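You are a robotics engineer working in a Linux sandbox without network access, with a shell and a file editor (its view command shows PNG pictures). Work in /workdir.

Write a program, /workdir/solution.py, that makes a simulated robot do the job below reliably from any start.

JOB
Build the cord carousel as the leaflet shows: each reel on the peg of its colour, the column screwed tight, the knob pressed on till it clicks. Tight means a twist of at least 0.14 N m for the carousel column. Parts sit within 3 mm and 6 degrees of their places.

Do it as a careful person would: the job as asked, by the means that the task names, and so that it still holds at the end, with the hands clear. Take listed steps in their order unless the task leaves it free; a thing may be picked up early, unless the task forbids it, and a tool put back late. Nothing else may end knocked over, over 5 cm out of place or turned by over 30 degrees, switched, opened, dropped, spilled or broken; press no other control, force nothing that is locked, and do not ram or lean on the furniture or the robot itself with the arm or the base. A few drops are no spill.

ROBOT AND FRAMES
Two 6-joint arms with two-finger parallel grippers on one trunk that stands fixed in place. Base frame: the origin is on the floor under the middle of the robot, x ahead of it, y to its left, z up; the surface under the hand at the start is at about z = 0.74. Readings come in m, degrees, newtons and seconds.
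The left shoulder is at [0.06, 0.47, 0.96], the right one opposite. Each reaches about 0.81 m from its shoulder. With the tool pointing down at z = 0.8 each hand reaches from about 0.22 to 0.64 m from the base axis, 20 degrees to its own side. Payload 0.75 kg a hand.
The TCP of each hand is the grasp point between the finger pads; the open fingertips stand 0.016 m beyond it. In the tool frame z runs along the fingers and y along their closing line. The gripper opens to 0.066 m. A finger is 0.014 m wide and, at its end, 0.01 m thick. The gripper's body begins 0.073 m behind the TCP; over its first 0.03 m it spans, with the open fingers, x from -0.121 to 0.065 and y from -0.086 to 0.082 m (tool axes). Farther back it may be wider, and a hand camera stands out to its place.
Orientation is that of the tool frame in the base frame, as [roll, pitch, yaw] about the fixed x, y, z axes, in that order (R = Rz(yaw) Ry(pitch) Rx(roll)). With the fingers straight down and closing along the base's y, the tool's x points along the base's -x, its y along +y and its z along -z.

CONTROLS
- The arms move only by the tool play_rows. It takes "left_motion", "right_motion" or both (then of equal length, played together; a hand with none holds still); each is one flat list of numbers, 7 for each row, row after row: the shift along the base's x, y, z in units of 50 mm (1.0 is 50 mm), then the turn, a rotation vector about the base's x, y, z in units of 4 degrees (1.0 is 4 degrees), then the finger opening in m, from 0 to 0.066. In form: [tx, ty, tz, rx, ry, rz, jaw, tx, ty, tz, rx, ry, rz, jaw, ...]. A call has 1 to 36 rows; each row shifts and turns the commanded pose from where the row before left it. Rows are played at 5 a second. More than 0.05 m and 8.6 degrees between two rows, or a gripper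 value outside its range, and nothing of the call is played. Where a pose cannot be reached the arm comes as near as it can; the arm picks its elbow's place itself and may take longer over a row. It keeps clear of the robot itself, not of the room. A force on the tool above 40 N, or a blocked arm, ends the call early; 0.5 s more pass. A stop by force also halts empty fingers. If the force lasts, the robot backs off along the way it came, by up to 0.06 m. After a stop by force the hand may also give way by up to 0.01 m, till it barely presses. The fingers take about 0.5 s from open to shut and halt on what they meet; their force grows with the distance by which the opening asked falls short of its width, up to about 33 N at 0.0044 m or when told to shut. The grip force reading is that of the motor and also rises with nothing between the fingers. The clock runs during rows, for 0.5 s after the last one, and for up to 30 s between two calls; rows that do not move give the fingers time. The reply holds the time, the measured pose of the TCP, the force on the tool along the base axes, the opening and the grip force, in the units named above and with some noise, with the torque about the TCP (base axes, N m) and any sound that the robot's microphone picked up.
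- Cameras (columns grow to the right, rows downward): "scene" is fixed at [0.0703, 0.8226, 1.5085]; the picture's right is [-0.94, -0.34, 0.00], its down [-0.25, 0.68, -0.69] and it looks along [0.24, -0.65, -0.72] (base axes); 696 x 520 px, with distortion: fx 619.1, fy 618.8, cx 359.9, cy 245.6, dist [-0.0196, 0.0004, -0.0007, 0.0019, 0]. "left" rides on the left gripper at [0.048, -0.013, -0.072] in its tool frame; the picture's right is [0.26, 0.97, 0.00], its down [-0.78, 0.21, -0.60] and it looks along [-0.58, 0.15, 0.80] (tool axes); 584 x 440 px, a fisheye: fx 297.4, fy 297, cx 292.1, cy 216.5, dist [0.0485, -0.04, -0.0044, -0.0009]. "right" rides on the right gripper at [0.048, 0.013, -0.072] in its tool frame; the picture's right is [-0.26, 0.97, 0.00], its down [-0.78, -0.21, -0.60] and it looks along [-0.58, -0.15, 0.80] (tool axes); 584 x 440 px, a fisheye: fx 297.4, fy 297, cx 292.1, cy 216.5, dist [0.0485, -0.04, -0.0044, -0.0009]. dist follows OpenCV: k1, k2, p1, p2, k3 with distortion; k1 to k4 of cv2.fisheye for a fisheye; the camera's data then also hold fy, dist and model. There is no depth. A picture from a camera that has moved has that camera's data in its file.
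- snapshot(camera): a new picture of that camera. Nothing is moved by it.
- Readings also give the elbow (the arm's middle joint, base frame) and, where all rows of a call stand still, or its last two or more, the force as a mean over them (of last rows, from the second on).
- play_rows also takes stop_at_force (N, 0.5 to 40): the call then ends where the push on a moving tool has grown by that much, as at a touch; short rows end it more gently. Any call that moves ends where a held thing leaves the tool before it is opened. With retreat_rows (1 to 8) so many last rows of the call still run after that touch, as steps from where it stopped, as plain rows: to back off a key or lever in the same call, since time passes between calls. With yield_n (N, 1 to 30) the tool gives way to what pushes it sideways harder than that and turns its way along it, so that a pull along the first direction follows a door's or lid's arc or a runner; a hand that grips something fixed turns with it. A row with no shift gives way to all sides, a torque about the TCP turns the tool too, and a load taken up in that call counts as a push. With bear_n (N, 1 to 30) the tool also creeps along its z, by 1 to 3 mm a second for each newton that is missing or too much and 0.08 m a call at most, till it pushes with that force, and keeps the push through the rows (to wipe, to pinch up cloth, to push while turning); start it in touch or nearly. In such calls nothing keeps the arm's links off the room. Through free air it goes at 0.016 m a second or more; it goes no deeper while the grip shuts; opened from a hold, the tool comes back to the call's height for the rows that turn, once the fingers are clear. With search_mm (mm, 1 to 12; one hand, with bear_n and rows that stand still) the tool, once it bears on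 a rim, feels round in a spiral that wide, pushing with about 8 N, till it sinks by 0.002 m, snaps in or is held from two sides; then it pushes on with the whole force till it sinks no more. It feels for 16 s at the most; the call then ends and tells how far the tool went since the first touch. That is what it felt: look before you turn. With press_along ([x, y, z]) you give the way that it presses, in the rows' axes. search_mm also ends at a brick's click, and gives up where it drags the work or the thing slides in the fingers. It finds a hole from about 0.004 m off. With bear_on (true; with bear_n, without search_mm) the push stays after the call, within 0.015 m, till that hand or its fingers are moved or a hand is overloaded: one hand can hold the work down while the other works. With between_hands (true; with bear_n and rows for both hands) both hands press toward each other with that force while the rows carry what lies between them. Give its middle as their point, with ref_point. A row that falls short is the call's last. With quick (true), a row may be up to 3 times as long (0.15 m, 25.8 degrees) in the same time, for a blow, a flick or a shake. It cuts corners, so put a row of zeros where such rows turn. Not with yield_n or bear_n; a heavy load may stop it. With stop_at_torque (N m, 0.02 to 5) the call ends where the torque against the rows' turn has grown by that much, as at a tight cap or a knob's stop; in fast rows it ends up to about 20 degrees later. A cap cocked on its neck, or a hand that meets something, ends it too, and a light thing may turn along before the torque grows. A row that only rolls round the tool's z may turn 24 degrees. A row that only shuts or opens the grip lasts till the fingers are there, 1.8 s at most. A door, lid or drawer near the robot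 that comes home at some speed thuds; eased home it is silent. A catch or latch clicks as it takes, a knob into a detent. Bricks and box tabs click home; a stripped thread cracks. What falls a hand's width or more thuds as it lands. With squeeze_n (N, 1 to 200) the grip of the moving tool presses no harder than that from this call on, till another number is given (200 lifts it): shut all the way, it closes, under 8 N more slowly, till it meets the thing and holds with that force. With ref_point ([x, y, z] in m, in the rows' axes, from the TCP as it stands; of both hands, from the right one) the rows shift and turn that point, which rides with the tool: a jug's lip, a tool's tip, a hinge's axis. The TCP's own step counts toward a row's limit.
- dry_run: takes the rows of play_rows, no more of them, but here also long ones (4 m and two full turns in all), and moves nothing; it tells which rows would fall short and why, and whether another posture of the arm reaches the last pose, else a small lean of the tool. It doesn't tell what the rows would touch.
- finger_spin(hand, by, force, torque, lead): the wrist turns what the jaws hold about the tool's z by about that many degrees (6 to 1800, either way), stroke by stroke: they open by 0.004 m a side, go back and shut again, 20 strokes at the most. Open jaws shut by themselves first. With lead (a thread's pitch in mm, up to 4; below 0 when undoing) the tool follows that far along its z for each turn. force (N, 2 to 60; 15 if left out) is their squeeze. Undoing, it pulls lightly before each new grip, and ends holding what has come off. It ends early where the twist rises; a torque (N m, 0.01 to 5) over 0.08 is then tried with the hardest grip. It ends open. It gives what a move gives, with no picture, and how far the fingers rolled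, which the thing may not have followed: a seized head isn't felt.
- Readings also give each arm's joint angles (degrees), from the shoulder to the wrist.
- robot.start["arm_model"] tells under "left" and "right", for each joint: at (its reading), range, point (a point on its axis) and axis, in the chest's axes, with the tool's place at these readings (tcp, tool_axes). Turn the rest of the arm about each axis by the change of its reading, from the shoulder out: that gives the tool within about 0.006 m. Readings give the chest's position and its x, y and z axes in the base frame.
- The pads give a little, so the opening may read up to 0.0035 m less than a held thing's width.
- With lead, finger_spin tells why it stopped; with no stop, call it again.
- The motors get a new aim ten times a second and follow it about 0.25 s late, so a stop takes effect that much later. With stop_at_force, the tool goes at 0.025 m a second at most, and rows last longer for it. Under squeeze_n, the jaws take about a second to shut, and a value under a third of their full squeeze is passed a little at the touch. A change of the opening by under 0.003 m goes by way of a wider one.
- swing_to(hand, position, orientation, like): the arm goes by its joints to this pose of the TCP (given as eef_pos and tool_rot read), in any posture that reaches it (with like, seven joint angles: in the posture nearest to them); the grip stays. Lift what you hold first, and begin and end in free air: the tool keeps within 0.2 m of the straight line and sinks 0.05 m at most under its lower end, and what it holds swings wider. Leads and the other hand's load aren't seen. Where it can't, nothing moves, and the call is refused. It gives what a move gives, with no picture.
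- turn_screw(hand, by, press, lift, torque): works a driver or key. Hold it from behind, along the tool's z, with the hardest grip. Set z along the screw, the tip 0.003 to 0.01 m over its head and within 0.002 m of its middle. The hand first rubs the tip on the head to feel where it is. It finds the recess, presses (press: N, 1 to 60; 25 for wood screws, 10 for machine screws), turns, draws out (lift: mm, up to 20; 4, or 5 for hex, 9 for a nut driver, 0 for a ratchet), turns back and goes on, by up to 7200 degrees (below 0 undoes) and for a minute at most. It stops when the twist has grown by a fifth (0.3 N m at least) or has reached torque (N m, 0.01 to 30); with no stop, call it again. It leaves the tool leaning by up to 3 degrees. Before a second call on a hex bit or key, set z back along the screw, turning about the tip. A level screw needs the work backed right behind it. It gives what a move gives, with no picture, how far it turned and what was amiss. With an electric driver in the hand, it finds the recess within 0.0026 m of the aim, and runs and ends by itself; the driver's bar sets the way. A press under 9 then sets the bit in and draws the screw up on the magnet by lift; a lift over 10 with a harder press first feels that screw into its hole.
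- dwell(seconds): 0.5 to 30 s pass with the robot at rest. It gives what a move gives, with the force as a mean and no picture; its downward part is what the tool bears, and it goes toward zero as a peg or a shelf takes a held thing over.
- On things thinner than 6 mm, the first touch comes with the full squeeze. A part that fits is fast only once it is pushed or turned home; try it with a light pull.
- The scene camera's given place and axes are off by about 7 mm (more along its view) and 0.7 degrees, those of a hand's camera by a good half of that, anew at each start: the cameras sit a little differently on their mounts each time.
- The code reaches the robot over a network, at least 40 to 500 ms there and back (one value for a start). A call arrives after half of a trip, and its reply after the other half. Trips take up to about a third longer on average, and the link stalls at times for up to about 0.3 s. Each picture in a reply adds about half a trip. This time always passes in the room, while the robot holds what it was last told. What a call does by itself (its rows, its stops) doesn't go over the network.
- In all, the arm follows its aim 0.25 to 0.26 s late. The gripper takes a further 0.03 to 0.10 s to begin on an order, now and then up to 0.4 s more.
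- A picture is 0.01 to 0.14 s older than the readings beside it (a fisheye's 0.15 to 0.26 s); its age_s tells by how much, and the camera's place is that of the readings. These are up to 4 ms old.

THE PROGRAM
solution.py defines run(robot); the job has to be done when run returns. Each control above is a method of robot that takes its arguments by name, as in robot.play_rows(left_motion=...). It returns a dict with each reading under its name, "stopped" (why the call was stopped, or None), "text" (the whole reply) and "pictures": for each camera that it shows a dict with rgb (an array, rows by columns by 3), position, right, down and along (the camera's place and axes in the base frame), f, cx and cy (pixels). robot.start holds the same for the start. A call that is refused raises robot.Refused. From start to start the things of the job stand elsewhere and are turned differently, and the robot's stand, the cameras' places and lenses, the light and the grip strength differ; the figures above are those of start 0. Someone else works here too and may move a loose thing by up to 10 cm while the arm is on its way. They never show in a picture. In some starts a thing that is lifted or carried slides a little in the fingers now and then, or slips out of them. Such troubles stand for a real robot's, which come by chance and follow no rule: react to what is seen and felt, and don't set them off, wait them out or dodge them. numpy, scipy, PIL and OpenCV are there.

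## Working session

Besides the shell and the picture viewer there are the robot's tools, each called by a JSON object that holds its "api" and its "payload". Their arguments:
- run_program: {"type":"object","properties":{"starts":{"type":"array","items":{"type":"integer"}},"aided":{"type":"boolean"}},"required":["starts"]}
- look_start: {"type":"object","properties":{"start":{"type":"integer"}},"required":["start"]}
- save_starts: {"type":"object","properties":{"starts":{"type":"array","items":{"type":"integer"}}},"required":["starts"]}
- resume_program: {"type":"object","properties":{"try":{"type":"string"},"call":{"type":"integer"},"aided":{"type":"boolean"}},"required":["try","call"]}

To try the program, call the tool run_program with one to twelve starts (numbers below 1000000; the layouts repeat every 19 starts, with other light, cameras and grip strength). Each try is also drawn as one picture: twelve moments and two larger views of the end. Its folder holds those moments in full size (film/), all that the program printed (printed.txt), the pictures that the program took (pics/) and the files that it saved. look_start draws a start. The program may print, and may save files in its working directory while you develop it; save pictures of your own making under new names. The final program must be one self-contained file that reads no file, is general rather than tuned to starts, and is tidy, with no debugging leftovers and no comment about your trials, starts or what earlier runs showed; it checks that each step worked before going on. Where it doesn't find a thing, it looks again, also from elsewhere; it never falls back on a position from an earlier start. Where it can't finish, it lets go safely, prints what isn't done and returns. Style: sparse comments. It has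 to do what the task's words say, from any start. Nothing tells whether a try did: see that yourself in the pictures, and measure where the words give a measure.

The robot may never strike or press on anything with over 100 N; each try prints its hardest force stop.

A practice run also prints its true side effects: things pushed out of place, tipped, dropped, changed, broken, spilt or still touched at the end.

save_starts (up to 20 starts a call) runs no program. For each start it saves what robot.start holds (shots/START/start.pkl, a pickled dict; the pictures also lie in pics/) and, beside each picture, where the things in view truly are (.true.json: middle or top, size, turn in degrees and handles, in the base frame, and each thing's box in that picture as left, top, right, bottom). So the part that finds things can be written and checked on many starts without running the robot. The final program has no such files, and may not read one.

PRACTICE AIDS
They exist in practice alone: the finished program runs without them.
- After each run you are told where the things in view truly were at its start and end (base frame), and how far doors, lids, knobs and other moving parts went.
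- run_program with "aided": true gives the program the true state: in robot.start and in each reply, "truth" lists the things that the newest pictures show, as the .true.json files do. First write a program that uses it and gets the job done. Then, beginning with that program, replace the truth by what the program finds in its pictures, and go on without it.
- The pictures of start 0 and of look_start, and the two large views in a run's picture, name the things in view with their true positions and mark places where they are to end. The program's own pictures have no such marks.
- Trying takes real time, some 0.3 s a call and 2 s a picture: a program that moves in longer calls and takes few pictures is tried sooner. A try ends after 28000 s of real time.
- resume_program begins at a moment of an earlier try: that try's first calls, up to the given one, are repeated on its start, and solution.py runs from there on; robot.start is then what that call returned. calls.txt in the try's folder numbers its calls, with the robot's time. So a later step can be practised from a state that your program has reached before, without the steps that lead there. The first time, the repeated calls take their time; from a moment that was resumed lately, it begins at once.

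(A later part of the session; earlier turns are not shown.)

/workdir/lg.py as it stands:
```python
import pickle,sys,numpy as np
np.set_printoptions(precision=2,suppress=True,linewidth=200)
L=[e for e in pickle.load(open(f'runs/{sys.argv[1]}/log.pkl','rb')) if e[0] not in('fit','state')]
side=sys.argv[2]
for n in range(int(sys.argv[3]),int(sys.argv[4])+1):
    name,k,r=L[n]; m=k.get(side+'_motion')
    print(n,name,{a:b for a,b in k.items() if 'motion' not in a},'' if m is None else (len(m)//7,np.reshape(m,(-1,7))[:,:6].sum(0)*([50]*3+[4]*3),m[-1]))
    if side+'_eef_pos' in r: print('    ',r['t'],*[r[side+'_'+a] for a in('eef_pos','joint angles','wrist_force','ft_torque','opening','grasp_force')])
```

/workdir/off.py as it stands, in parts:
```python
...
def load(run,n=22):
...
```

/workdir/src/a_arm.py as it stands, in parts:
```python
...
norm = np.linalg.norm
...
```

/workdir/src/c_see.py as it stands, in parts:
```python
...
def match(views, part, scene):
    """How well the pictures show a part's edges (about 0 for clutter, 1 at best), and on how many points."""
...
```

```bash
cd /workdir; sed -n 301,600p src/c_see.py; cat dev.py x4.py ed.py
```

```text
# ---------------------------------------------------------------- search

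CELL = 0.0015
GRID = np.stack(np.meshgrid(0.12 + CELL * np.arange(464), -0.52 + CELL * np.arange(832), indexing="ij"), -1)
BLOCKS = cv2.resize(GRID, None, fx=1 / 8, fy=1 / 8, interpolation=cv2.INTER_AREA)
# The height of a part's plainest circles, and their radii.
CIRCLES = {"foot": (0.0127, 0.0774), "large": (0.008, 0.096), "small": (0.008, 0.09), "reel": (0.046, 0.0245, 0.0162),
           "ring": (0.01, 0.018, 0.0066), "column": (0.055, 0.018), "knob": (0.033, 0.0168)}


def circle_votes(view, kind, level=TABLE):
    """For each cell of the table: how well a part's circles show there, and what share of them is in view."""
    height, *radii = CIRCLES[kind]
    n, out = int(radii[0] / CELL) + 3, np.zeros((2, *GRID.shape[:2]), np.float32)
    points = np.dstack([BLOCKS, np.full(BLOCKS.shape[:2], level + height)])
    uv = view.project(points).astype(np.float32)
    steep = ((view.p[2] - points[..., 2]) / norm(points - view.p, axis=2) > 0.45) & view.at(view.clear, uv)
    if not steep.any():
        return out
    rows, cols = (slice(max(k.min() - 1 - n // 16, 0), k.max() + 2 + n // 16) for k in np.nonzero(steep))
    uv = cv2.resize(uv[rows, cols], None, fx=8, fy=8)
    seen = cv2.remap(view.clear.astype(np.float32), uv, None, cv2.INTER_NEAREST)
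    seen *= cv2.resize(cv2.dilate(steep[rows, cols].astype(np.float32), None), None, fx=8, fy=8)
    field = edge_field(cv2.remap(view.image, uv, None, cv2.INTER_LINEAR), 1.0, 40) * seen
    z = np.arange(-n, n + 1) + 1j * np.arange(-n, n + 1)[:, None]
    ring = sum(np.exp(-((abs(z) - r / CELL) / 0.8) ** 2) for r in radii)
    ring, angle = ring / ring.sum(), 2 * np.angle(z)
    layers = [cv2.filter2D(layer, -1, ring * weight, borderType=cv2.BORDER_CONSTANT)
              for layer, weight in ((field.real, np.cos(angle)), (field.imag, np.sin(angle)), (seen, 1))]
    out[:, 8 * rows.start:8 * rows.stop, 8 * cols.start:8 * cols.stop] = layers[0] + layers[1], layers[2]
    return out


def peaks(score, count, least, apart):
    found, score = [], score.copy()
    while len(found) < count and score.max() > least:
        i, j = np.unravel_index(score.argmax(), score.shape)
        found.append(GRID[i, j])
        cv2.circle(score, (int(j), int(i)), int(apart / CELL), 0, -1)
    return found


def flanged(view, centre):
    """Whether a white ring with a darker hole, like a reel's top, shows round this point."""
    a = np.radians(np.arange(0, 360, 20))
    ring, hole = (view.at(view.image, view.project(centre + r * np.c_[np.cos(a), np.sin(a), 0 * a])).min(1)
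                  for r in (0.0203, 0.009))
    return np.percentile(ring, 25) > max(1.12 * np.median(hole), 0.97 * np.percentile(view.image[view.clear].min(1), 70))


def rough_calibration(views, hands):
    """Finds joint zeros under which the pictures agree on where the reels stand."""
    top, rays, owner = TABLE + CIRCLES["reel"][0], [], []
    for v, view in enumerate(views):
        votes, share = circle_votes(view, "reel")
        for xy in peaks(votes / np.maximum(share, 0.8), 10, 0.35, 0.05):
            if flanged(view, np.array([*xy, top])):
                rays.append(([*xy, top] - view.p) @ view.R)
                owner.append(v)
    if len(rays) < 12:
        raise Trouble("the reels are not to be seen")
    rays, owner = np.array(rays), np.array(owner)

    def spots(x):
        cameras = [v.hand.camera(v.q, np.r_[x.reshape(2, 9)[hands.index(v.hand)] * ARM_SPREAD[:9], np.zeros(9)])
                   for v in views]
        p, R = (np.array(c)[owner] for c in zip(*cameras))
        d = np.einsum("nij,nj->ni", R, rays)
        return p[:, :2] + d[:, :2] * ((top - p[:, 2]) / d[:, 2])[:, None]

    x = np.zeros(18)
    for scale in (0.03, 0.02, 0.012, 0.007, 0.004, 0.003):
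        s = spots(x)
        gaps = norm(s[:, None] - s, axis=2)
        i, j = np.nonzero((gaps < min(0.06, 5 * scale)) & (owner[:, None] < owner))
        weight = 1 / np.hypot(gaps[i, j], scale)[:, None]

        def misfit(x):
            s = spots(x)
            return np.r_[((s[i] - s[j]) * weight).ravel(), 0.5 * x]

        x = least_squares(misfit, x, max_nfev=4).x
    for hand, e in zip(hands, x.reshape(2, 9)):
        hand.errors = np.r_[e * ARM_SPREAD[:9], np.zeros(9)]
    for view in views:
        view.place()
    return spots(x), owner


# Shares of red and green, and brightness, relative to the table.
TINTS = {"red": (0.62, 0.19, -0.14), "orange": (0.6, 0.27, -0.1), "yellow": (0.5, 0.39, -0.06),
         "pink": (0.45, 0.25, -0.04), "white": (0.37, 0.33, -0.01), "green": (0.26, 0.48, -0.14),
         "teal": (0.17, 0.43, -0.1), "blue": (0.2, 0.27, -0.11), "purple": (0.35, 0.22, -0.11),
         "black": (0.36, 0.33, -0.2), "foot": (0.21, 0.34, -0.07), "ring": (0.51, 0.37, -0.06),
         "large": (0.46, 0.33, -0.02), "small": (0.35, 0.33, -0.06), "column": (0.44, 0.33, -0.08),
         "knob": (0.61, 0.19, -0.12)}
# Where a colour is read: a radius, and one height for a top face or several for a side.
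PATCHES = {"reel": (0.0245, 0.012, 0.02, 0.028, 0.036), "ring": (0.0125, 0.01), "knob": (0.0168, 0.02, 0.026, 0.032),
           "column": (0.0142, 0.01, 0.02, 0.03), "foot": (0.05, 0.018), "large": (0.035, 0.008),
           "small": (0.035, 0.008), "peg": (0.007, 0.034)}


def tint(views, kind, p, R, scene):
    radius, *heights = PATCHES[kind]
    a, z = (g.ravel() for g in np.meshgrid(np.radians(np.arange(0, 360, 15)), heights))
    out = np.c_[np.cos(a), np.sin(a), 0 * a] @ R.T
    points, colours = p + radius * out + z[:, None] * R[:, 2], []
    for view in views:
        ray = view.p - points
        seen = view.sees(points, scene) & (norm(ray, axis=1) < 0.5)
        if len(heights) > 1:
            seen &= (ray * out).sum(1) > 0.2 * norm(ray, axis=1)
        colours.extend(view.at(view.image, view.project(points[seen])) / view.hand.table_colour + 0.03)
    if len(colours) < 6:
        return None
    colour = np.median(colours, 0)
    return np.r_[colour[:2] / colour.sum(), 0.15 * np.log(colour.mean()) - 0.06 * (kind == "peg")]


def unlike(seen, name):
    return 0.0 if seen is None else norm((seen - TINTS[name]) * [1, 1.5, 0.7])


def name_colours(tints, names):
    order = linear_sum_assignment([[unlike(t, name) for name in names] for t in tints])[1]
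    return [names[k] for k in order]


def grade(views, part, scene):
    """The match of edges, less what scant evidence and a wrong colour speak against it."""
    views = best_views(views, part, 6)
    seen = tint(views, part.kind, part.p, part.R, scene)
    names = [part.kind] if part.kind != "reel" else [part.colour] if part.colour else TIERS["large"] + TIERS["small"]
    merit, count = match(views, part, scene)
    return merit - 6 / (count + 10) - 6 * max(0, min(unlike(seen, name) for name in names) - 0.06)


def best_views(views, part, count):
    a = np.radians(np.arange(0, 360, 30))
    rim = part.p + np.c_[part.radius * np.cos(a), part.radius * np.sin(a), part.height * (np.arange(12) % 2)] @ part.R.T
    return sorted(views, key=lambda v: -v.at(v.clear, v.project(rim)).mean() ** 2 / norm(v.p - part.p))[:count]


def proposals(views, model, scene, count):
    """Likely places of a part that stands upright at the model's height, as (grade, part), the best first."""
    votes, share = sum(circle_votes(view, model.kind, model.p[2]) for view in views)
    score = votes / (np.maximum(share, 0.5) + 0.2)
    for other in scene:
        if abs(other.p[2] - model.p[2]) < 0.02 and not other.astray:
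            score[norm(GRID - other.p[:2], axis=2) < other.radius + model.radius - 0.006] = 0
    found = []
    for xy in peaks(score, count, 0.2, model.radius):
        part = model.placed([*xy, model.p[2]])
        near = best_views(views, part, 4)
        spin(near[:2], part, [part])
        seek(near, part, scene + [part], sliding(part, 2, 2))
        found.append((grade(views, part, scene + [part]), part))
    return sorted(found, key=lambda f: -f[0])


def likeness(view, part):
    """For each pixel: how much of a patch of the part's size round it has the part's colour."""
    colour = cv2.GaussianBlur(view.image, (0, 0), 1.5) / view.hand.table_colour + 0.03
    seen = np.dstack([colour[..., :2] / colour.sum(2, keepdims=True), 0.15 * np.log(colour.mean(2))])
    own, table = (norm((seen - shade) * [1, 1.5, 0.4], axis=2) for shade in (TINTS[part.colour or part.kind], (1 / 3, 1 / 3, -0.02)))
    like = np.exp(-(own / 0.06) ** 2) * (own < table) * view.clear
    return cv2.GaussianBlur(like.astype(np.float32), (0, 0), 500 * part.radius)


class Clues:
    """What some pictures tell of a lost part: its colour, and the edges that no known part accounts for."""

    def __init__(self, views, part, scene):
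        self.views, self.part = views, part
        self.likes, self.fields = [likeness(view, part) for view in views], []
        for view in views:
            fresh = np.ones(view.clear.shape, np.uint8)
            for u, v in view.outline(scene, scene, 2)[1].round().astype(int).tolist():
                cv2.circle(fresh, (u, v), 2, 0, -1)
            self.fields.append({blur: view.field(blur) * fresh for blur in (1.0, 2.0, 3.0)})

    def colour(self, middles):
        total, count = 0, 0.5
        for view, like in zip(self.views, self.likes):
            uv = view.project(middles)
            seen = view.at(view.clear, uv) & (norm(middles - view.p, axis=1) < 0.45)
            total, count = total + seen * view.at(like, uv), count + seen
        return total / count

    def merit(self, middles, R, blur):
        part, total, count = self.part, 0, 25
        p = middles - part.height / 2 * R[..., 2]
        for view, field in zip(self.views, self.fields):
            points, along, shows = contour(part.kind, np.einsum("ni,nij->nj", view.p - p, R), 0.004 + part.radius / 8)
            to_view = R.transpose(0, 2, 1) @ view.R
            points = points @ to_view + ((p - view.p) @ view.R)[:, None]
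            uv = view.pixels(points)
            d = (view.pixels(points + 1e-4 * along @ to_view) - uv) @ [1, -1j]
            shows &= view.at(view.clear, uv) & (norm(p - view.p, axis=1) < 0.45)[:, None]
            total = total - (shows * (view.at(field[blur], uv) * d / (d.conj() + 1e-12)).real).sum(1)
            count = count + shows.sum(1)
        return total / count + 0.2 * self.colour(middles)


def beneath(points, scene):
    """The height of whatever stands under these points."""
    tops = np.full(GRID.shape[:2], TABLE, np.float32)
    for x, y, r, z in sorted(Room(scene, 1).posts, key=lambda post: post[3]):
        cv2.circle(tops, (((y, x) - GRID[0, 0, ::-1]) / CELL).astype(int).tolist(), max(int(r / CELL) - 2, 0), z, -1)
    i, j = np.moveaxis(((points[..., :2] - GRID[0, 0]) / CELL).astype(int), -1, 0)
    return tops[np.clip(i, 0, len(tops) - 1), np.clip(j, 0, tops.shape[1] - 1)]


def hunt(views, part, scene, cells, near, reach, count=50000):
    """Likely poses of a part that may lie anyhow on the table or on other parts, as (grade, part), the best first."""
    rng, half, clues = np.random.default_rng(0), part.height / 2, Clues(views, part, scene)
    cells = np.c_[cells, beneath(cells, scene) + min(part.radius, half)]
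    weight = (clues.colour(cells) ** 3 + 0.002) * np.exp(-norm((cells - near)[:, :2], axis=1) / reach)
    middles = cells[rng.choice(len(cells), count, p=weight / weight.sum())] + rng.uniform(-0.0025, 0.0025, (count, 3))
    leans = rng.uniform(0, 30, count) if part.kind in TIERS else rng.choice([0, 90, 90, 90, 25, 50, 75, 105], count)
    R = Rotation.from_euler("yz", np.c_[leans, rng.uniform(0, 360, count)], degrees=True).as_matrix()
    hull = np.array([rz(a) @ [r, 0, z - half] for a in range(0, 360, 30)
                     for r, z in POSTS[part.kind] + [(SHAPE[part.kind][:2, 0].max(), 0)]]) @ R.transpose(0, 2, 1)
    middles[:, 2] = (beneath(middles[:, None] + hull, scene) - hull[..., 2]).max(1)
    merits = np.concatenate([clues.merit(middles[k:k + 2000], R[k:k + 2000], 3.0) for k in range(0, count, 2000)])
    merits -= 0.03 * norm((middles - near)[:, :2], axis=1) / reach
    found = []
    for _ in range(10):
        k = merits.argmax()
        alike = (norm((middles - middles[k])[:, :2], axis=1) < 0.02) & (R[..., 2] @ R[k, :, 2] > 0.85)
        best = np.argsort(-np.where(alike, merits, -9))[:30]
        merits[alike], m, A = -9, middles[best], R[best]
        for step, blur in ((0.004, 3.0), (0.003, 2.0), (0.002, 2.0), (0.001, 1.0), (0.0005, 1.0)):
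            shift, tip = step * rng.normal(size=(2, 750, 3)) * (np.arange(750) >= 30)[:, None]
            m = np.resize(m, (750, 3)) + shift
            A = Rotation.from_rotvec(tip / max(part.radius, 0.03)).as_matrix() @ np.resize(A, (750, 3, 3))
            best = np.argsort(-clues.merit(m, A, blur))[:30]
            m, A = m[best], A[best]
        twin = part.placed(m[0] - half * A[0, :, 2], A[0])
        spin(views, twin, scene + [twin])
        adjust(views, [twin], scene + [twin], [sliding(twin, 3)])
        found.append((grade(views, twin, scene + [twin]), twin))
    return sorted(found, key=lambda f: -f[0])


def spin(views, part, scene, loyalty=0.0):
    """Turns a turntable about its axis to where its pegs and their colours match best."""
    def merit(angle, colours):
        part.R = R @ rz(angle)
        misfits = [unlike(tint(views, kind, p, part.R, scene), name) for (kind, p), name in zip(part.pieces()[-5:], colours)]
        return match(views, part, scene)[0] - sum(misfits) + loyalty * (angle == 0)

    if part.kind in TIERS:
        for angles, colours in [(range(-36, 36, 4), [])] + [(range(0, 360, 72), part.pegs)] * bool(part.pegs):
            R = part.R
            part.R = R @ rz(max(angles, key=lambda angle: merit(angle, colours)))


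def read_scene(views, hands):
    """Calibrates both arms and finds every part."""
    rough_calibration(views, hands)
    table = np.array([(x, y, TABLE) for x in np.arange(0.3, 0.6, 0.02) for y in np.arange(-0.3, 0.5, 0.02)])
    parts = []
    for kinds in (["reel"], ["foot", "small", "large"], ["ring", "column", "knob"]):
        for hand in hands:
            hand.table_colour = np.median(np.vstack([v.at(v.image, v.project(table[v.sees(table, parts)]))
                                                     for v in views if v.hand is hand]), 0)
        for kind in kinds:
            count = 10 if kind == "reel" else 1
            found = [part for merit, part in proposals(views, Part(kind, TABLE * UP), parts, count + 3)[:count] if merit > 0.3]
            if len(found) < count:
                raise Trouble(f"no {kind} found" if count == 1 else "a reel is missing")
            parts += found
        adjust(views, parts, parts, [sliding(part, 10, 5) for part in parts], hands,
               (2.5, 1.5) if "ring" in kinds else (6, 4, 3))
        for view in views:
            view.mask()
    reels = parts[:10]
    tints = [tint(views, "reel", reel.p, reel.R, parts) for reel in reels]
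    for reel, seen, colour in zip(reels, tints, name_colours(tints, TIERS["large"] + TIERS["small"])):
        reel.colour = colour
        if seen is None or unlike(seen, colour) > 0.12:
            raise Trouble(f"the {reel} is not to be made out")
    for part in parts:
        if part.kind in TIERS:
            part.pegs = name_colours([tint(views, "peg", part.peg(k), part.R, parts) for k in range(5)], TIERS[part.kind])
    return parts

import pickle, time, traceback
np.set_printoptions(precision=1,suppress=True,linewidth=200)
LOG=[]; OUT=open('notes.txt','w'); CALLS=[0,0.0,0]
class Spy:
    def __init__(s,r): s.r=r; s.start=r.start; s.Refused=r.Refused; LOG.append(('start',{},r.start))
    def __getattr__(s,n):
        def f(**k):
            x=getattr(s.r,n)(**k); LOG.append((n,k,x)); CALLS[0]+=1; CALLS[1]=x.get('t',CALLS[1])
            if n=='snapshot':
                CALLS[2]+=1
                LOG[-1]=(n,k,dict(x,pictures={c:{**p,'rgb':cv2.imencode('.png',p['rgb'])[1]} for c,p in x['pictures'].items()}))
            elif n!='dry_run':
                t=x['text']; w=[l for l in t.split('\n') if any(a in l.lower() for a in ('sound','heard','click','thud','crack','out of reach'))]
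                if x['stopped'] or w: note('!',n,x['stopped'],' | '.join(w)[:250])
            return x
        return f
def state(job): return dict(parts=[(p.kind,p.p,p.R,p.colour,list(p.pegs),set(p.loaded),p.fitted,list(p.axial)) for p in job.parts],top=job.parts.index(job.top),ground=job.ground,errors=[h.errors for h in job.hands],table=[h.table_colour for h in job.hands],wall=job.wall,steps=list(job.steps),flags=[(p.lost,p.astray) for p in job.parts])
def note(what,*a):
    if what=='survey': LOG.append(('state',state(a[0]),None)); a=[' '.join(f'{p.colour or p.kind}:{p.p[0]*1000:.0f},{p.p[1]*1000:.0f}' for p in a[0].parts)]
    elif a and isinstance(a[0],Job):
        job,view,part,was,*rest=a; LOG.append(('fit',dict(state(job),what=what,index=job.parts.index(part),was=was,pic=CALLS[2]),None))
        R=view.hand.R if what=='inspect' else np.eye(3)
        a=[f'p{CALLS[2]}',part,R.T@(part.p-was[0])*1000,R.T@turn_of(part.R@was[1].T),*[tuple(round(float(x),2) for x in r) if isinstance(r,tuple) else r for r in rest]]
    print(CALLS[0],round(CALLS[1]),what,*[x.side if isinstance(x,Hand) else round(float(x),2) if isinstance(x,float) else x for x in a],file=OUT,flush=True)
def dump():
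    e=LOG[0]; LOG[0]=(e[0],e[1],dict(e[2],pictures={c:{**p,'rgb':cv2.imencode('.png',p['rgb'])[1]} for c,p in (e[2].get('pictures') or {}).items()}))
    pickle.dump(LOG,open('log.pkl','wb'))
def restore(job,run,call=1e9):
    n=0
    for e in pickle.load(open(f'/workdir/runs/{run}/log.pkl','rb')):
        if e[0] in('fit','state'): S=e[1]
        elif e[0]!='start':
            n+=1
            if n>call: break
    job.parts=[]
    for kind,p,R,colour,pegs,loaded,fitted,axial in S['parts']:
        q=Part(kind,p,R,colour); q.pegs,q.loaded,q.fitted,q.axial=pegs,loaded,fitted,axial; job.parts.append(q)
    job.steps=S.get('steps',job.steps)
    for q,f in zip(job.parts,S.get('flags',[])): q.lost,q.astray=f
    job.wall,job.top,job.ground=S['wall'],job.parts[S['top']],S['ground']
    for h,e,t in zip(job.hands,S['errors'],S['table']): h.errors=e; h.table_colour=t; h.read(h.reply); h.aim=h.forward(h.q-h.lags(h.q).mean(0))
def brief(r,side): return {a.replace(side+'_',''):b for a,b in r.items() if a not in('text','pictures','truth') and not a.startswith(('right' if side=='left' else 'left','chest')) and 'elbow' not in a}
def extra(r): return ' | '.join(l for l in r['text'].split('\n') if not l.startswith(('left','right','chest','t:')))
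def true(robot,hand,name): return [(t['centre'],t['yaw'],t['foot_top_z']) for t in robot.snapshot(camera=hand.side)['truth'] if name in t['name']]
def run(robot):
    robot=Spy(robot); job=Job(robot)
    try: job.survey(); job.build(); print('done')
    except Trouble as e: print('TROUBLE',e)
    except Exception: print(traceback.format_exc()[-600:])
    finally: job.withdraw(); dump()
def sub(f,*pairs):
    f='/workdir/src/'+[x for x in __import__('os').listdir('/workdir/src') if x.startswith(f)][0]
    s=open(f).read()
    for a,b in zip(pairs[::2],pairs[1::2]):
        assert s.count(a)==1,(f,a,s.count(a)); s=s.replace(a,b)
    open(f,'w').write(s)
def between(f,a,b,new):
    f='/workdir/src/'+[x for x in __import__('os').listdir('/workdir/src') if x.startswith(f)][0]
    s=open(f).read(); assert s.count(a)==1,a; i=s.index(a); j=s.index(b,i+1) if b else len(s); open(f,'w').write(s[:i]+new+s[j:])
```

```bash
cd /workdir; awk '$1>=196 && $1<=275' runs/025_start123/notes.txt | cut -c1-170
```

```text
196 397 shut right 47.3
198 399 inspect p60 pink reel [2.7 1.4 1. ] [-1.2  3.1  0.7] (0.25, 0.21)
200 407 inspect p61 pink reel [ 5.6 -0.4 14.4] [ 1.7 -8.1 -1. ] (0.31, 0.56)
200 407 sight p61 large turntable [ 0. -1.  0.] [0.  0.  0.6] (0.6, 374.0)
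203 415 inspect p62 pink reel [ 1.8 -0.4  0.9] [ 0.1  2.  -0.1] (0.58, 0.54)
203 415 over right [-5.2 -9.3  5.8]
207 422 settled right [-2.5 -5.2 11. ]
208 424 down right [-2.1 -0.6 33. ] 27 [0.3, -0.4, 4.2]
209 425 down right [ 0.2 -1.4 38.9] 23 [-8.5, -13.8, 9.2]
210 425 inspect p63 pink reel [-3.7  0.4  0.7] [-0.2 -3.3  0.1] (0.61, 0.57)
213 430 inspect p64 pink reel [-0.7  0.1 -0.4] [-0.3 -0.2  0.1] (0.63, 0.58)
213 430 sight p64 large turntable [1.8 0.6 0. ] [0.  0.  0.5] (0.63, 450.0)
216 436 inspect p65 pink reel [0.1 0.2 0.8] [ 0.1 -0.3 -0. ] (0.6, 0.56)
216 436 over right [ -9.2 -15.6  -1.5]
220 446 settled right [-12.1 -17.6  -2.1]
221 449 down right [-6.7 -9.9 22.6] 14 [3.9, 6.5, 17.1]
222 449 inspect p66 pink reel [ 1.6 -0.3 -0.4] [-0.  1.  0.] (0.59, 0.54)
225 455 inspect p67 pink reel [-4.3  0.2 -0.9] [ 0.1 -4.1 -0. ] (0.57, 0.52)
225 455 sight p67 large turntable [5.2 0.6 0. ] [ 0.   0.  -1.3] (0.45, 469.0)
228 461 inspect p68 pink reel [11.1  0.6 -5.1] [-1.1 16.4  0.3] (0.4, 0.6)
228 461 over right [-26.  -44.4 -10.7]
232 469 settled right [ 0.8 -1.8  6.1]
233 471 down right [-0.7 -1.3 13. ] 22 [-3.4, -4.9, 16.2]
234 472 down right [0.1 4.6 6.2] 3 [-0.3, 0.8, 19.7]
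235 473 down right [-1.6  4.5  5.8] -2 [9.7, 16.9, 3.5]
236 473 inspect p69 pink reel [  3.   -0.1 -14.7] [-1.2  4.8  0.9] (0.32, 0.39)
237 475 setback the pink reel does not slide home
239 479 inspect p70 pink reel [-0.2  0.3 -0.3] [ 0.2  0.1 -0.1] (0.47, 0.4)
241 482 set right [ 2.4  8.6 11.3]
242 484 set right [ 3.9 10.3 10.7]
243 486 set right [ 5.1 12.8 10.2]
246 489 sight p71 pink reel [ 0.8 -1.2  0. ] [0. 0. 0.] (0.13, 217.0)
246 489 setback the pink reel is not where it should be
248 494 sight p72 large turntable [-6.  -1.2  0. ] [  0.    0.  -25.6] (0.61, 403.0)
252 504 sight p74 large turntable [0.6 0.  0. ] [0.  0.  0.2] (0.68, 427.0)
252 504 find pink reel [(0.73, array([335. , 138.9, 740. ])), (-0.39, array([221.8, 306.7, 740. ])), (-0.57, array([385.9, -49.6, 740. ]))]
252 504 found p74 pink reel [-24. -38.  -0.] [0. 0. 0.] 0.0 False
252 504 plan pink reel (0.0, 'left', 0)
256 522 sight p75 pink reel [0.4 0.3 0. ] [0. 0. 0.] (0.8, 180.0)
258 524 sight p76 pink reel [-0.3  0.2  0. ] [0. 0. 0.] (0.71, 232.0)
258 524 grasp left [-0.7  0.7 -0.1]
259 526 shut left 48.1
261 527 inspect p77 pink reel [-1.5  0.8 -0.3] [-0.9 -1.2  0. ] (0.69, 0.63)
263 532 inspect p78 pink reel [ 2.7 -0.4 -1.1] [0.7 1.7 0. ] (0.64, 0.59)
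263 532 sight p78 large turntable [-1.   0.7  0. ] [ 0.   0.  -0.3] (0.72, 341.0)
266 536 inspect p79 pink reel [-0.1 -0.2  0.3] [ 0.1  0.1 -0. ] (0.68, 0.63)
266 536 over left [0.3 0.5 6.3]
270 541 settled left [ 0.  -0.7  4.7]
271 542 down left [ 1.   0.  17.7] 21 [1.9, -1.7, 3.6]
272 544 down left [ 0.7 -0.1  5.9] 8 [2.0, -1.6, 3.3]
273 545 down left [ 1.7 -0.5  0.1] -2 [-3.4, 2.9, 6.8]
```

```bash
cd /workdir; awk '$1>=186 && $1<=198' runs/025_start123/notes.txt | cut -c1-170; python lg.py 025_start123 right 192 246 | cut -c1-170
```

```text
188 377 sight p57 yellow reel [-0.9  0.3  0. ] [0. 0. 0.] (0.73, 189.0)
188 377 plan pink reel (6.1, 'right', 30)
191 391 sight p58 pink reel [0.3 0.9 0. ] [0. 0. 0.] (0.57, 193.0)
193 393 sight p59 pink reel [0.3 0.5 0. ] [0. 0. 0.] (0.61, 269.0)
193 393 grasp right [-1.5 -4.4 -1.3]
196 397 shut right 47.3
198 399 inspect p60 pink reel [2.7 1.4 1. ] [-1.2  3.1  0.7] (0.25, 0.21)
192 play_rows {} (6, array([ 17.98,   4.9 , -42.04,   0.46,  -0.49,  -0.53]), 0.066)
     393.0 [0.3541, -0.1837, 0.7705] [54.0, 26.0, 0.0, 123.4, -65.4, 22.4, 109.1] [-4.2, -5.2, 5.5] [-0.05, -0.04, -0.09] 0.066 0.0
193 snapshot {'camera': 'right'} 
194 play_rows {} (2, array([-1.34,  4.74,  0.68,  0.21, -0.18,  0.45]), 0.066)
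     394.5 [0.3542, -0.1804, 0.771] [54.3, 26.1, 0.0, 123.0, -65.5, 22.5, 109.6] [-4.1, -5.5, 3.8] [0.13, 0.09, 0.0] 0.066 0.2
195 play_rows {} (2, array([ 0.71,  0.54,  0.41, -0.23, -0.14,  0.44]), 0.066)
     395.6 [0.3552, -0.1796, 0.7716] [54.3, 26.2, 0.0, 122.9, -66.0, 22.6, 109.6] [-3.8, -6.4, 5.1] [0.2, 0.16, -0.02] 0.066 0.1
196 play_rows {} (4, array([0, 0, 0, 0, 0, 0]), 0)
     397.3 [0.3552, -0.1785, 0.7714] [54.3, 26.2, 0.0, 122.8, -66.1, 22.4, 109.2] [-3.2, -4.4, 4.0] [-0.2, -0.11, -0.09] 0.0473 32.7
197 play_rows {} (4, array([-1.61, -1.07, 26.87,  0.47, -0.31,  0.48]), 0.0)
     399.4 [0.355, -0.1776, 0.7914] [54.4, 22.9, 0.0, 122.9, -59.5, 23.8, 101.7] [5.7, 5.5, -5.1] [0.2, 0.09, 0.05] 0.0465 32.4
198 snapshot {'camera': 'right'} 
199 play_rows {} (31, array([ 63.8 , 300.81,  69.81,   0.4 ,  -4.54,  47.99]), 0.0)
     407.2 [0.4203, 0.1248, 0.8642] [59.3, 59.1, 0.0, 37.0, -2.4, 50.8, 5.7] [1.1, -0.6, 4.1] [-0.17, 0.1, 0.0] 0.0465 33.2
200 snapshot {'camera': 'right'} 
201 play_rows {} (19, array([ 19.65, -21.8 ,  12.6 ,  -4.57,   5.69,   0.75]), 0.0)
     412.6 [0.4368, 0.103, 0.8704] [56.1, 68.4, 0.0, 14.8, 2.0, 70.9, 1.8] [-2.6, -2.3, 0.2] [0.14, -0.15, -0.07] 0.0465 33.2
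202 play_rows {} (7, array([  1.33,   1.6 , -11.  ,   0.07,  -0.06,   0.08]), 0.0)
     414.7 [0.4387, 0.1047, 0.8645] [56.0, 70.3, 0.0, 12.4, 2.1, 71.2, 1.7] [0.3, 0.3, 1.3] [-0.22, 0.06, -0.04] 0.0465 33.3
203 snapshot {'camera': 'right'} 
204 play_rows {} (3, array([-1.76,  7.14, -3.19,  1.18, -0.68,  0.4 ]), 0.0)
     416.5 [0.4402, 0.1099, 0.8559] [56.2, 71.8, 0.0, 11.2, 2.2, 69.6, 1.1] [0.0, 0.1, 1.6] [-0.19, 0.15, -0.02] 0.0465 33.0
205 play_rows {} (2, array([ 7.14, -1.46, 32.03,  2.02, -1.32, -1.25]), 0.0)
     417.7 [0.4419, 0.1084, 0.872] [56.1, 67.1, 0.0, 17.9, 1.8, 66.6, 1.9] [7.5, 12.3, -3.9] [-0.04, 0.13, -0.03] 0.0465 33.3
206 play_rows {} (7, array([ -2.97,  -2.13, -28.86,  -2.03,   1.43,   0.66]), 0.0)
     419.8 [0.4406, 0.1079, 0.8699] [56.1, 68.2, 0.0, 16.0, 2.1, 68.1, 1.4] [-8.3, -12.6, 3.6] [0.21, -0.14, -0.01] 0.0465 33.2
207 play_rows {} (5, array([-0.94, -0.23, -2.08, -0.08,  0.45, -0.44]), 0.0)
     421.5 [0.4407, 0.1077, 0.8699] [56.1, 68.1, 0.0, 16.1, 2.1, 68.2, 1.7] [-8.1, -11.8, 4.5] [0.05, -0.14, 0.0] 0.0465 33.0
208 play_rows {} (7, array([ 0.63,  1.53, -3.91,  0.21, -0.31,  0.45]), 0.0)
     423.6 [0.441, 0.1115, 0.8661] [56.1, 70.5, 0.0, 12.2, 2.6, 68.9, 1.3] [0.3, -0.4, 4.2] [-0.06, -0.06, 0.0] 0.0465 33.3
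209 play_rows {} (5, array([ 1.33, -0.26, -3.89, -0.26, -0.36, -0.4 ]), 0.0)
     425.3 [0.4428, 0.1106, 0.8719] [56.0, 68.7, 0.0, 14.9, 2.1, 67.6, 1.5] [-8.5, -13.8, 9.2] [0.04, 0.02, -0.02] 0.0465 33.1
210 snapshot {'camera': 'right'} 
211 play_rows {} (1, array([ 0.25,  0.32, 32.79,  1.54, -1.04, -0.02]), 0.0)
     426.6 [0.4411, 0.1073, 0.8633] [56.1, 66.4, 0.0, 21.0, 1.9, 64.9, 1.7] [12.4, 17.6, -3.3] [-0.12, 0.12, 0.03] 0.0465 32.5
212 play_rows {} (11, array([-31.92,   2.9 ,  20.29,  -2.77,   1.77,   0.48]), 0.0)
     429.6 [0.4086, 0.1091, 0.8851] [58.7, 63.4, 0.0, 21.6, 0.9, 70.7, 3.8] [-0.7, -1.3, -4.7] [0.26, -0.07, 0.04] 0.0465 33.5
213 snapshot {'camera': 'right'} 
214 play_rows {} (9, array([ 23.9 , -15.27, -40.12,  -1.84,   1.33,  -0.  ]), 0.0)
     433.2 [0.4312, 0.0967, 0.8627] [56.2, 65.8, 0.0, 20.9, 2.1, 69.8, 1.2] [-8.7, -12.7, 0.1] [0.09, -0.01, 0.02] 0.0465 32.9
215 play_rows {} (13, array([  2.41,  -1.56, -13.56,  -0.76,  -0.03,  -0.65]), 0.0)
     436.5 [0.435, 0.097, 0.8563] [56.1, 67.1, 0.0, 19.7, 1.7, 69.4, 1.5] [2.8, 5.4, 5.9] [-0.16, 0.06, -0.03] 0.0465 32.8
216 snapshot {'camera': 'right'} 
217 play_rows {} (8, array([-6.09, -0.56, -5.86, -0.78,  1.31,  0.33]), 0.0)
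     439.2 [0.4339, 0.0962, 0.8562] [56.0, 66.7, 0.0, 20.4, 1.9, 69.3, 1.5] [0.3, -0.4, 7.7] [0.24, -0.38, 0.03] 0.0465 32.8
218 play_rows {} (8, array([-0.19, -0.82, -2.05, -0.56, -0.29,  0.12]), 0.0)
     441.5 [0.4329, 0.0959, 0.8562] [56.1, 67.3, 0.0, 19.0, 1.9, 70.6, 1.3] [-5.9, -9.4, 6.9] [0.28, -0.22, 0.0] 0.0465 32.9
219 play_rows {} (7, array([ 0.05, -0.99, -1.98, -0.15,  0.32, -0.14]), 0.0)
     443.6 [0.4331, 0.0963, 0.8558] [56.1, 67.0, 0.0, 19.8, 1.8, 69.9, 1.5] [6.6, 9.6, 10.1] [-0.14, -0.06, -0.02] 0.0465 32.8
220 play_rows {} (8, array([ 0.26, -1.14, -1.99, -0.3 ,  0.08,  0.22]), 0.0)
     445.9 [0.4326, 0.0957, 0.8557] [56.1, 67.9, 0.0, 17.9, 1.8, 71.3, 1.1] [5.3, 8.6, 10.7] [-0.11, -0.05, 0.03] 0.0465 32.9
221 play_rows {} (10, array([  2.87,   3.74, -15.83,   0.8 ,  -0.36,  -0.36]), 0.0)
     448.6 [0.4369, 0.1017, 0.8546] [56.1, 67.9, 0.0, 18.6, 1.7, 68.3, 1.3] [3.9, 6.5, 17.1] [-0.26, -0.05, -0.04] 0.0465 33.3
222 snapshot {'camera': 'right'} 
223 play_rows {} (8, array([ 1.09,  2.  , 65.35,  2.94, -2.04,  0.24]), 0.0)
     451.5 [0.4339, 0.0943, 0.867] [56.0, 65.0, 0.0, 21.8, 1.9, 69.4, 1.2] [10.3, 15.4, -3.1] [0.0, 0.0, 0.03] 0.0465 32.7
224 play_rows {} (11, array([-23.81,  11.25,   9.67,  -0.37,   0.17,  -0.03]), 0.0)
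     454.6 [0.4085, 0.1071, 0.8751] [58.7, 66.1, 0.0, 17.8, 0.7, 73.4, 4.3] [-0.2, -0.9, -5.5] [0.16, -0.12, -0.02] 0.0465 33.3
225 snapshot {'camera': 'right'} 
226 play_rows {} (10, array([ 19.55, -27.81, -54.25,  -5.18,   3.9 ,   0.26]), 0.0)
     458.3 [0.4345, 0.0796, 0.859] [55.0, 68.1, 0.0, 15.9, 2.5, 76.7, 0.6] [-7.7, -11.5, 6.9] [-0.15, 0.1, 0.02] 0.0465 33.4
227 play_rows {} (11, array([ -1.46,   0.57, -13.14,  -0.69,   0.07,  -0.11]), 0.0)
     461.2 [0.4335, 0.0806, 0.8433] [55.3, 67.2, 0.0, 20.8, 2.0, 72.7, 1.4] [8.2, 10.2, 12.0] [-0.36, 0.43, -0.02] 0.0465 32.9
228 snapshot {'camera': 'right'} 
229 play_rows {} (17, array([ 16.6 ,  25.79,  23.98,  13.23, -10.35,  -0.54]), 0.0)
     465.8 [0.4537, 0.0948, 0.8401] [55.0, 58.2, 0.0, 43.2, 0.7, 45.9, 1.1] [12.8, 13.9, 2.6] [-0.53, 0.11, -0.05] 0.0468 32.6
230 play_rows {} (2, array([ 1.91, 11.23, 23.84,  3.02, -1.36,  0.05]), 0.0)
     466.9 [0.4405, 0.1153, 0.8552] [56.8, 58.1, 0.0, 41.6, 0.8, 44.8, 2.0] [1.8, 3.7, -4.1] [-0.22, 0.01, -0.01] 0.0468 33.3
231 play_rows {} (2, array([  3.1 , -10.7 , -13.99,  -1.8 ,   0.7 ,  -0.33]), 0.0)
     468.0 [0.4443, 0.109, 0.8497] [56.2, 57.7, 0.0, 43.3, 1.0, 43.8, 1.9] [13.9, 22.1, -1.3] [-0.19, 0.12, -0.03] 0.0468 32.8
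232 play_rows {} (2, array([ 6.95,  5.8 , 19.27,  2.09, -1.81,  0.01]), 0.0)
     469.1 [0.4521, 0.1101, 0.8631] [55.8, 57.4, 0.0, 41.8, 0.8, 44.1, 1.5] [6.9, 10.8, -3.8] [-0.14, 0.18, -0.01] 0.0468 33.0
233 play_rows {} (4, array([-12.55,  -8.07, -72.07,  -4.69,   3.5 ,   0.12]), 0.0)
     470.6 [0.4514, 0.1103, 0.8441] [55.8, 58.7, 0.0, 42.9, 1.0, 41.9, 2.3] [-3.4, -4.9, 16.2] [-0.39, 0.36, -0.07] 0.0468 32.6
234 play_rows {} (3, array([ -0.19,  -0.71, -19.07,  -0.12,  -0.17,   0.21]), 0.0)
     471.9 [0.4516, 0.1153, 0.8373] [56.1, 59.7, 0.0, 42.6, 0.8, 40.0, 2.5] [-0.3, 0.8, 19.7] [-0.38, 0.38, -0.11] 0.0469 33.3
235 play_rows {} (3, array([ 9.13,  4.32, 40.28,  3.07, -2.08, -0.45]), 0.0)
     473.2 [0.4501, 0.1153, 0.8369] [56.1, 59.6, 0.0, 42.8, 1.0, 40.1, 2.1] [9.7, 16.9, 3.5] [0.01, 0.03, -0.06] 0.0468 33.4
236 snapshot {'camera': 'right'} 
237 play_rows {} (3, array([ 1.38,  3.33, 43.87,  0.81, -0.21, -0.04]), 0.0)
     475.1 [0.4527, 0.1089, 0.8493] [55.6, 59.4, 0.0, 40.0, 1.1, 45.6, 1.3] [1.7, 3.7, -6.5] [0.13, -0.18, 0.01] 0.0468 33.0
238 play_rows {} (16, array([-106.01,   61.86, -109.3 ,    1.  ,   -2.49,    9.13]), 0.0)
     479.4 [0.3518, 0.1812, 0.7935] [66.3, 63.9, 0.0, 45.0, -3.3, 28.9, 5.2] [-6.0, -12.6, 17.3] [-0.37, 0.28, -0.02] 0.0468 33.3
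239 snapshot {'camera': 'right'} 
240 play_rows {} (2, array([ 6.39,  1.64, 28.07,  2.44, -0.76, -0.28]), 0.0)
     480.9 [0.3525, 0.1789, 0.7939] [66.0, 63.3, 0.0, 46.1, -2.3, 28.5, 4.2] [8.7, 21.0, 0.0] [-0.15, 0.06, 0.01] 0.0468 33.0
241 play_rows {} (4, array([ -3.91, -11.8 , -55.3 ,  -3.49,   1.38,  -0.18]), 0.0)
     482.4 [0.3546, 0.182, 0.7928] [66.0, 63.9, 0.0, 45.9, -2.5, 26.8, 4.7] [-4.1, -5.0, 23.1] [-0.41, 0.32, 0.0] 0.0468 32.9
242 play_rows {} (4, array([ 0.16, -0.18, -2.51, -0.  , -0.01, -0.02]), 0.0)
     483.9 [0.3562, 0.1833, 0.7923] [65.9, 64.2, 0.0, 45.6, -2.5, 26.2, 5.1] [-4.6, -7.1, 25.5] [-0.36, 0.19, 0.03] 0.0465 33.1
243 play_rows {} (5, array([-1.06,  0.36, -3.01, -0.03, -0.05,  0.15]), 0.0)
     485.6 [0.357, 0.1851, 0.7919] [66.0, 64.4, 0.0, 45.8, -3.0, 24.8, 5.3] [6.7, 15.3, 23.7] [-0.33, 0.37, -0.04] 0.0465 32.8
244 play_rows {} (4, array([0., 0., 0., 0., 0., 0.]), 0.059000000000000004)
     487.2 [0.3514, 0.1732, 0.7586] [66.0, 66.2, 0.0, 47.0, -3.4, 25.6, 5.7] [0.6, 1.0, 13.2] [0.07, 0.2, -0.03] 0.0586 0.1
245 play_rows {} (7, array([-8.24, -6.55, 72.16,  1.79, -0.53, -0.15]), 0.059000000000000004)
     489.3 [0.3421, 0.1519, 0.7886] [66.1, 57.7, 0.0, 57.0, -3.6, 26.6, 6.0] [8.2, 19.0, -8.5] [0.22, -0.01, 0.03] 0.0584 0.1
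246 snapshot {'camera': 'right'} 
```

```bash
cd /workdir; ls runs | tr '\n' ' ' | fold -w 200; echo; cat > slides.py <<'E'
import glob,re,sys,numpy as np
for f in sorted(sum([glob.glob(f'runs/{a}_*/notes.txt') for a in sys.argv[1:]],[])):
    for l in open(f):
        m=re.match(r'(\d+) \d+ inspect (p\d+) (.*?) \[(.*?)\] \[(.*?)\] \((.*?)\)',l)
        if m:
            d=np.array(m[4].split(),float); r=np.array(m[5].split(),float); q=np.array(m[6].replace(',',' ').split(),float)
            if np.linalg.norm(d)>5 or np.linalg.norm(r)>7 or q.max()<0.42: print(f[5:-10],m[1],m[2],m[3],d,r,q)
E
python slides.py 019 020 021 022 025
```

```text
002_start0 003_start0 004_start0 004_start10 004_start7 005_start0 005_start7 006_start0 006_start17 006_start3 007_start1 007_start11 007_start12 007_start14 007_start2 007_start5 007_start8 007_star
t9 008_start0 009_start0 010_start0 011_start0 013_start0 013_start1 013_start3 014_start0 015_start1 016_start13 016_start14 016_start15 016_start16 016_start17 016_start18 016_start4 016_start6 017_
start14 018_start0 018_start11 018_start5 018_start9 019_start1 019_start12 019_start2 019_start4 020_start100 020_start101 020_start102 020_start103 020_start104 020_start105 020_start106 020_start10
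7 020_start108 020_start109 021_start0 021_start1 021_start2 021_start3 021_start4 021_start5 022_start110 022_start111 022_start112 022_start113 022_start114 022_start115 022_start116 022_start117 02
2_start118 022_start119 022_start120 022_start121 023_start7 023_start8 023_start9 024_start17 024_start3 024_start8 024_start9 025_start122 025_start123 025_start124 025_start125 025_start126 025_sta
rt127 025_start128 025_start129 025_start130 025_start131 025_start132 025_start134 
019_start1 278 p95 pink reel [-3.1 -0.5  4. ] [-0.  -5.1  0.6] [0.63 0.65]
019_start4 307 p113 column [-0.2  0.3  0. ] [-0.  -0.1  0. ] [0.4  0.29]
020_start100 430 p110 blue reel [1.9 0.2 5.5] [-0.8  1.4 -0. ] [0.69 0.66]
020_start102 220 p73 column [ 0.7 -0.3 -0.2] [ 0.   0.4 -0. ] [0.41 0.37]
020_start102 435 p110 blue reel [-0.4  0.4  6.3] [-0.3 -1.1 -0. ] [0.7  0.68]
020_start102 456 p116 purple reel [ 0.4 -0.1  5.2] [-0.1  0.2 -0. ] [0.71 0.68]
020_start106 209 p69 column [ 1.  -0.2  0. ] [ 0.1  0.7 -0. ] [0.33 0.29]
020_start106 419 p99 blue reel [ 6.3 -0.3 13.1] [ 2.  -2.7 -0.8] [0.25 0.5 ]
020_start106 438 p104 purple reel [-6.1 -0.3  6.3] [ 1.3 -5.1  0.5] [0.66 0.74]
020_start106 495 p121 knob [-2.3  0.8 -4.8] [-0.1 -0.1 -0. ] [0.75 0.7 ]
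020_start107 462 p120 black reel [-0.9  0.3  5.8] [ 0.6 -2.2  0. ] [0.65 0.67]
020_start108 210 p69 column [0.8 0.  1.6] [-0.4  1.4  0. ] [0.31 0.29]
020_start108 393 p98 blue reel [-0.6  0.2 16.9] [ 0.3 -1.6 -0. ] [0.25 0.5 ]
020_start109 425 p103 small turntable [ 2.   0.  -1.3] [-1.4  6.7 -2.3] [0.57 0.57]
021_start0 193 p68 yellow reel [ 1.5 -0.2 10.8] [ 0.9  0.1 -0.1] [0.41 0.66]
021_start0 324 p111 column [-0.4 -0.3  0.1] [0. 0. 0.] [0.41 0.37]
021_start2 123 p45 red reel [-2.6  0.2 18.8] [-0.8 -2.1 -0. ] [0.4  0.69]
021_start2 251 p80 column [-0.1 -0.  -0.4] [-0.2  0.1  0. ] [0.37 0.34]
021_start2 257 p81 column [1.  0.6 1.6] [-0.3  1.1  0. ] [0.32 0.27]
021_start3 170 p55 pink reel [-2.  -3.2  4.1] [ 0.5 -0.9 -0.3] [0.67 0.68]
021_start3 220 p69 column [ 0.  -0.1  0.1] [ 0.1 -0.   0. ] [0.37 0.32]
021_start3 223 p70 column [ 0.2  0.3 -0.4] [-0.1  0.1 -0. ] [0.39 0.35]
021_start3 419 p101 green reel [-0.7 -1.3 16. ] [ 1.3 -0.2  0. ] [0.37 0.68]
021_start3 506 p125 purple reel [-0.6  0.4 12.2] [-0.1 -1.6 -0. ] [0.41 0.7 ]
021_start4 110 p40 red reel [1.9 0.2 8.6] [ 0.5 -3.8 -0.1] [0.22 0.3 ]
021_start4 113 p41 red reel [ 1.9 -0.5  8.9] [0.1 4.  0. ] [0.45 0.59]
021_start4 249 p81 column [-0.2  0.2  0.6] [-0.1 -0.  -0. ] [0.39 0.35]
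021_start4 408 p101 green reel [ 6.9 -0.6 14.9] [ 0.1 -8.7 -0.1] [0.14 0.28]
021_start4 505 p127 black reel [-1.3 -0.2 14.2] [ 0.2 -1.7  0. ] [0.38 0.68]
021_start5 116 p45 red reel [ 6.4  0.9 10.6] [-1.4 -4.3  0.4] [0.15 0.32]
021_start5 119 p46 red reel [-1.4 -1.1  8.9] [ 1.   1.8 -0.2] [0.43 0.61]
021_start5 269 p88 column [ 0.2 -0.2 -0.6] [-0.  -0.1  0. ] [0.41 0.37]
021_start5 275 p89 column [-0.6 -0.1  1.4] [ 0.1 -0.2 -0. ] [0.37 0.33]
021_start5 445 p114 green reel [ 1.2 -0.4 18.5] [-0.3  0.9 -0. ] [0.26 0.68]
021_start5 549 p144 purple reel [ 0.1 -0.1 15.6] [-0.1 -1.4  0. ] [0.35 0.73]
022_start111 241 p75 column [-0.   0.2 -0.1] [-0.1  0.   0. ] [0.39 0.37]
022_start112 238 p73 column [ 1.  -0.   0.1] [ 0.2  0.8 -0. ] [0.4  0.36]
022_start112 241 p74 column [-0.3 -0.4 -0.1] [ 0.1 -0.4 -0. ] [0.4  0.37]
022_start116 235 p74 column [ 0.3  0.2 -0.3] [-0.2 -0.   0. ] [0.41 0.37]
022_start117 211 p68 column [ 0.3 -0.5  0.4] [ 0.2  0.  -0. ] [0.37 0.33]
022_start118 235 p76 column [ 0.1 -0.2  0.2] [0.  0.2 0. ] [0.4  0.36]
022_start118 238 p77 column [ 0.2 -0.1  0.1] [-0.1  0.1  0. ] [0.39 0.35]
022_start119 170 p56 pink reel [ 1.7 -0.  11.9] [ 0.9  0.2 -0.1] [0.37 0.66]
022_start119 211 p68 column [2.4 0.3 5.1] [-0.   0.3  0. ] [0.54 0.5 ]
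025_start122 378 p87 green reel [ 3.8 -0.6 10.1] [-0.1 -4.5  0. ] [0.31 0.36]
025_start122 380 p88 green reel [2.2 0.9 7. ] [ 0.4  5.  -0.1] [0.46 0.69]
025_start122 473 p112 black reel [ 5.5  0.3 13.9] [ 0.1 -1.7 -0. ] [0.18 0.5 ]
025_start123 198 p60 pink reel [2.7 1.4 1. ] [-1.2  3.1  0.7] [0.25 0.21]
025_start123 200 p61 pink reel [ 5.6 -0.4 14.4] [ 1.7 -8.1 -1. ] [0.31 0.56]
025_start123 228 p68 pink reel [11.1  0.6 -5.1] [-1.1 16.4  0.3] [0.4 0.6]
025_start123 236 p69 pink reel [  3.   -0.1 -14.7] [-1.2  4.8  0.9] [0.32 0.39]
025_start123 310 p89 column [ 2.8 -0.6 -5.9] [-0.  12.2 -0. ] [0.38 0.57]
025_start123 315 p91 column [ 0.2 -0.2  0.1] [ 0.1  0.1 -0.1] [0.39 0.36]
025_start125 224 p73 column [ 0.7 -0.2 -0.2] [ 0.1  0.2 -0. ] [0.38 0.34]
025_start127 153 p49 yellow reel [ 0.7  0.2 17.4] [ 0.2 -0.5 -0. ] [0.25 0.64]
025_start129 150 p53 yellow reel [-1.1  0.3 17.5] [0.3 0.3 0. ] [0.34 0.69]
025_start130 170 p56 pink reel [ 0.  -1.   8.8] [ 1.8 -1.6  0. ] [0.39 0.63]
025_start130 470 p110 purple reel [ 5.5 -1.  13.9] [  2.6 -10.8  -0.7] [0.15 0.31]
025_start130 473 p111 purple reel [-1.3  2.3  6.6] [-0.9  9.6  0.2] [0.44 0.65]
025_start131 74 p28 ring [ 0.9 -0.1 -2.2] [-0.1  7.7  0. ] [0.67 0.61]
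025_start134 153 p53 yellow reel [ 1.7 -0.4 15.5] [ 0.4 -0.8 -0.1] [0.34 0.64]
025_start134 220 p70 white reel [-0.7  0.8 17.5] [-1.5 -1.9 -0. ] [0.21 0.51]
```

```bash
cd /workdir; cat > mos.py <<'E'
import pickle,sys,cv2,numpy as np
L=pickle.load(open(f'runs/{sys.argv[1]}/log.pkl','rb'))
P=[e for e in L if e[0]=='snapshot']
ims=[]
for k in map(int,sys.argv[2:]):
    p=list(P[k-1][2]['pictures'].values())[0]; im=cv2.imdecode(p['rgb'],1)[...,::-1].copy(); cv2.putText(im,f'p{k}',(8,24),0,0.8,(0,0,255),2); ims.append(im)
while len(ims)%3: ims.append(ims[0]*0)
cv2.imwrite('mos.png',np.vstack([np.hstack(ims[i:i+3]) for i in range(0,len(ims),3)]))
E
python mos.py 025_start123 59 60 61 68 69 70
```

```text
(no output)
```

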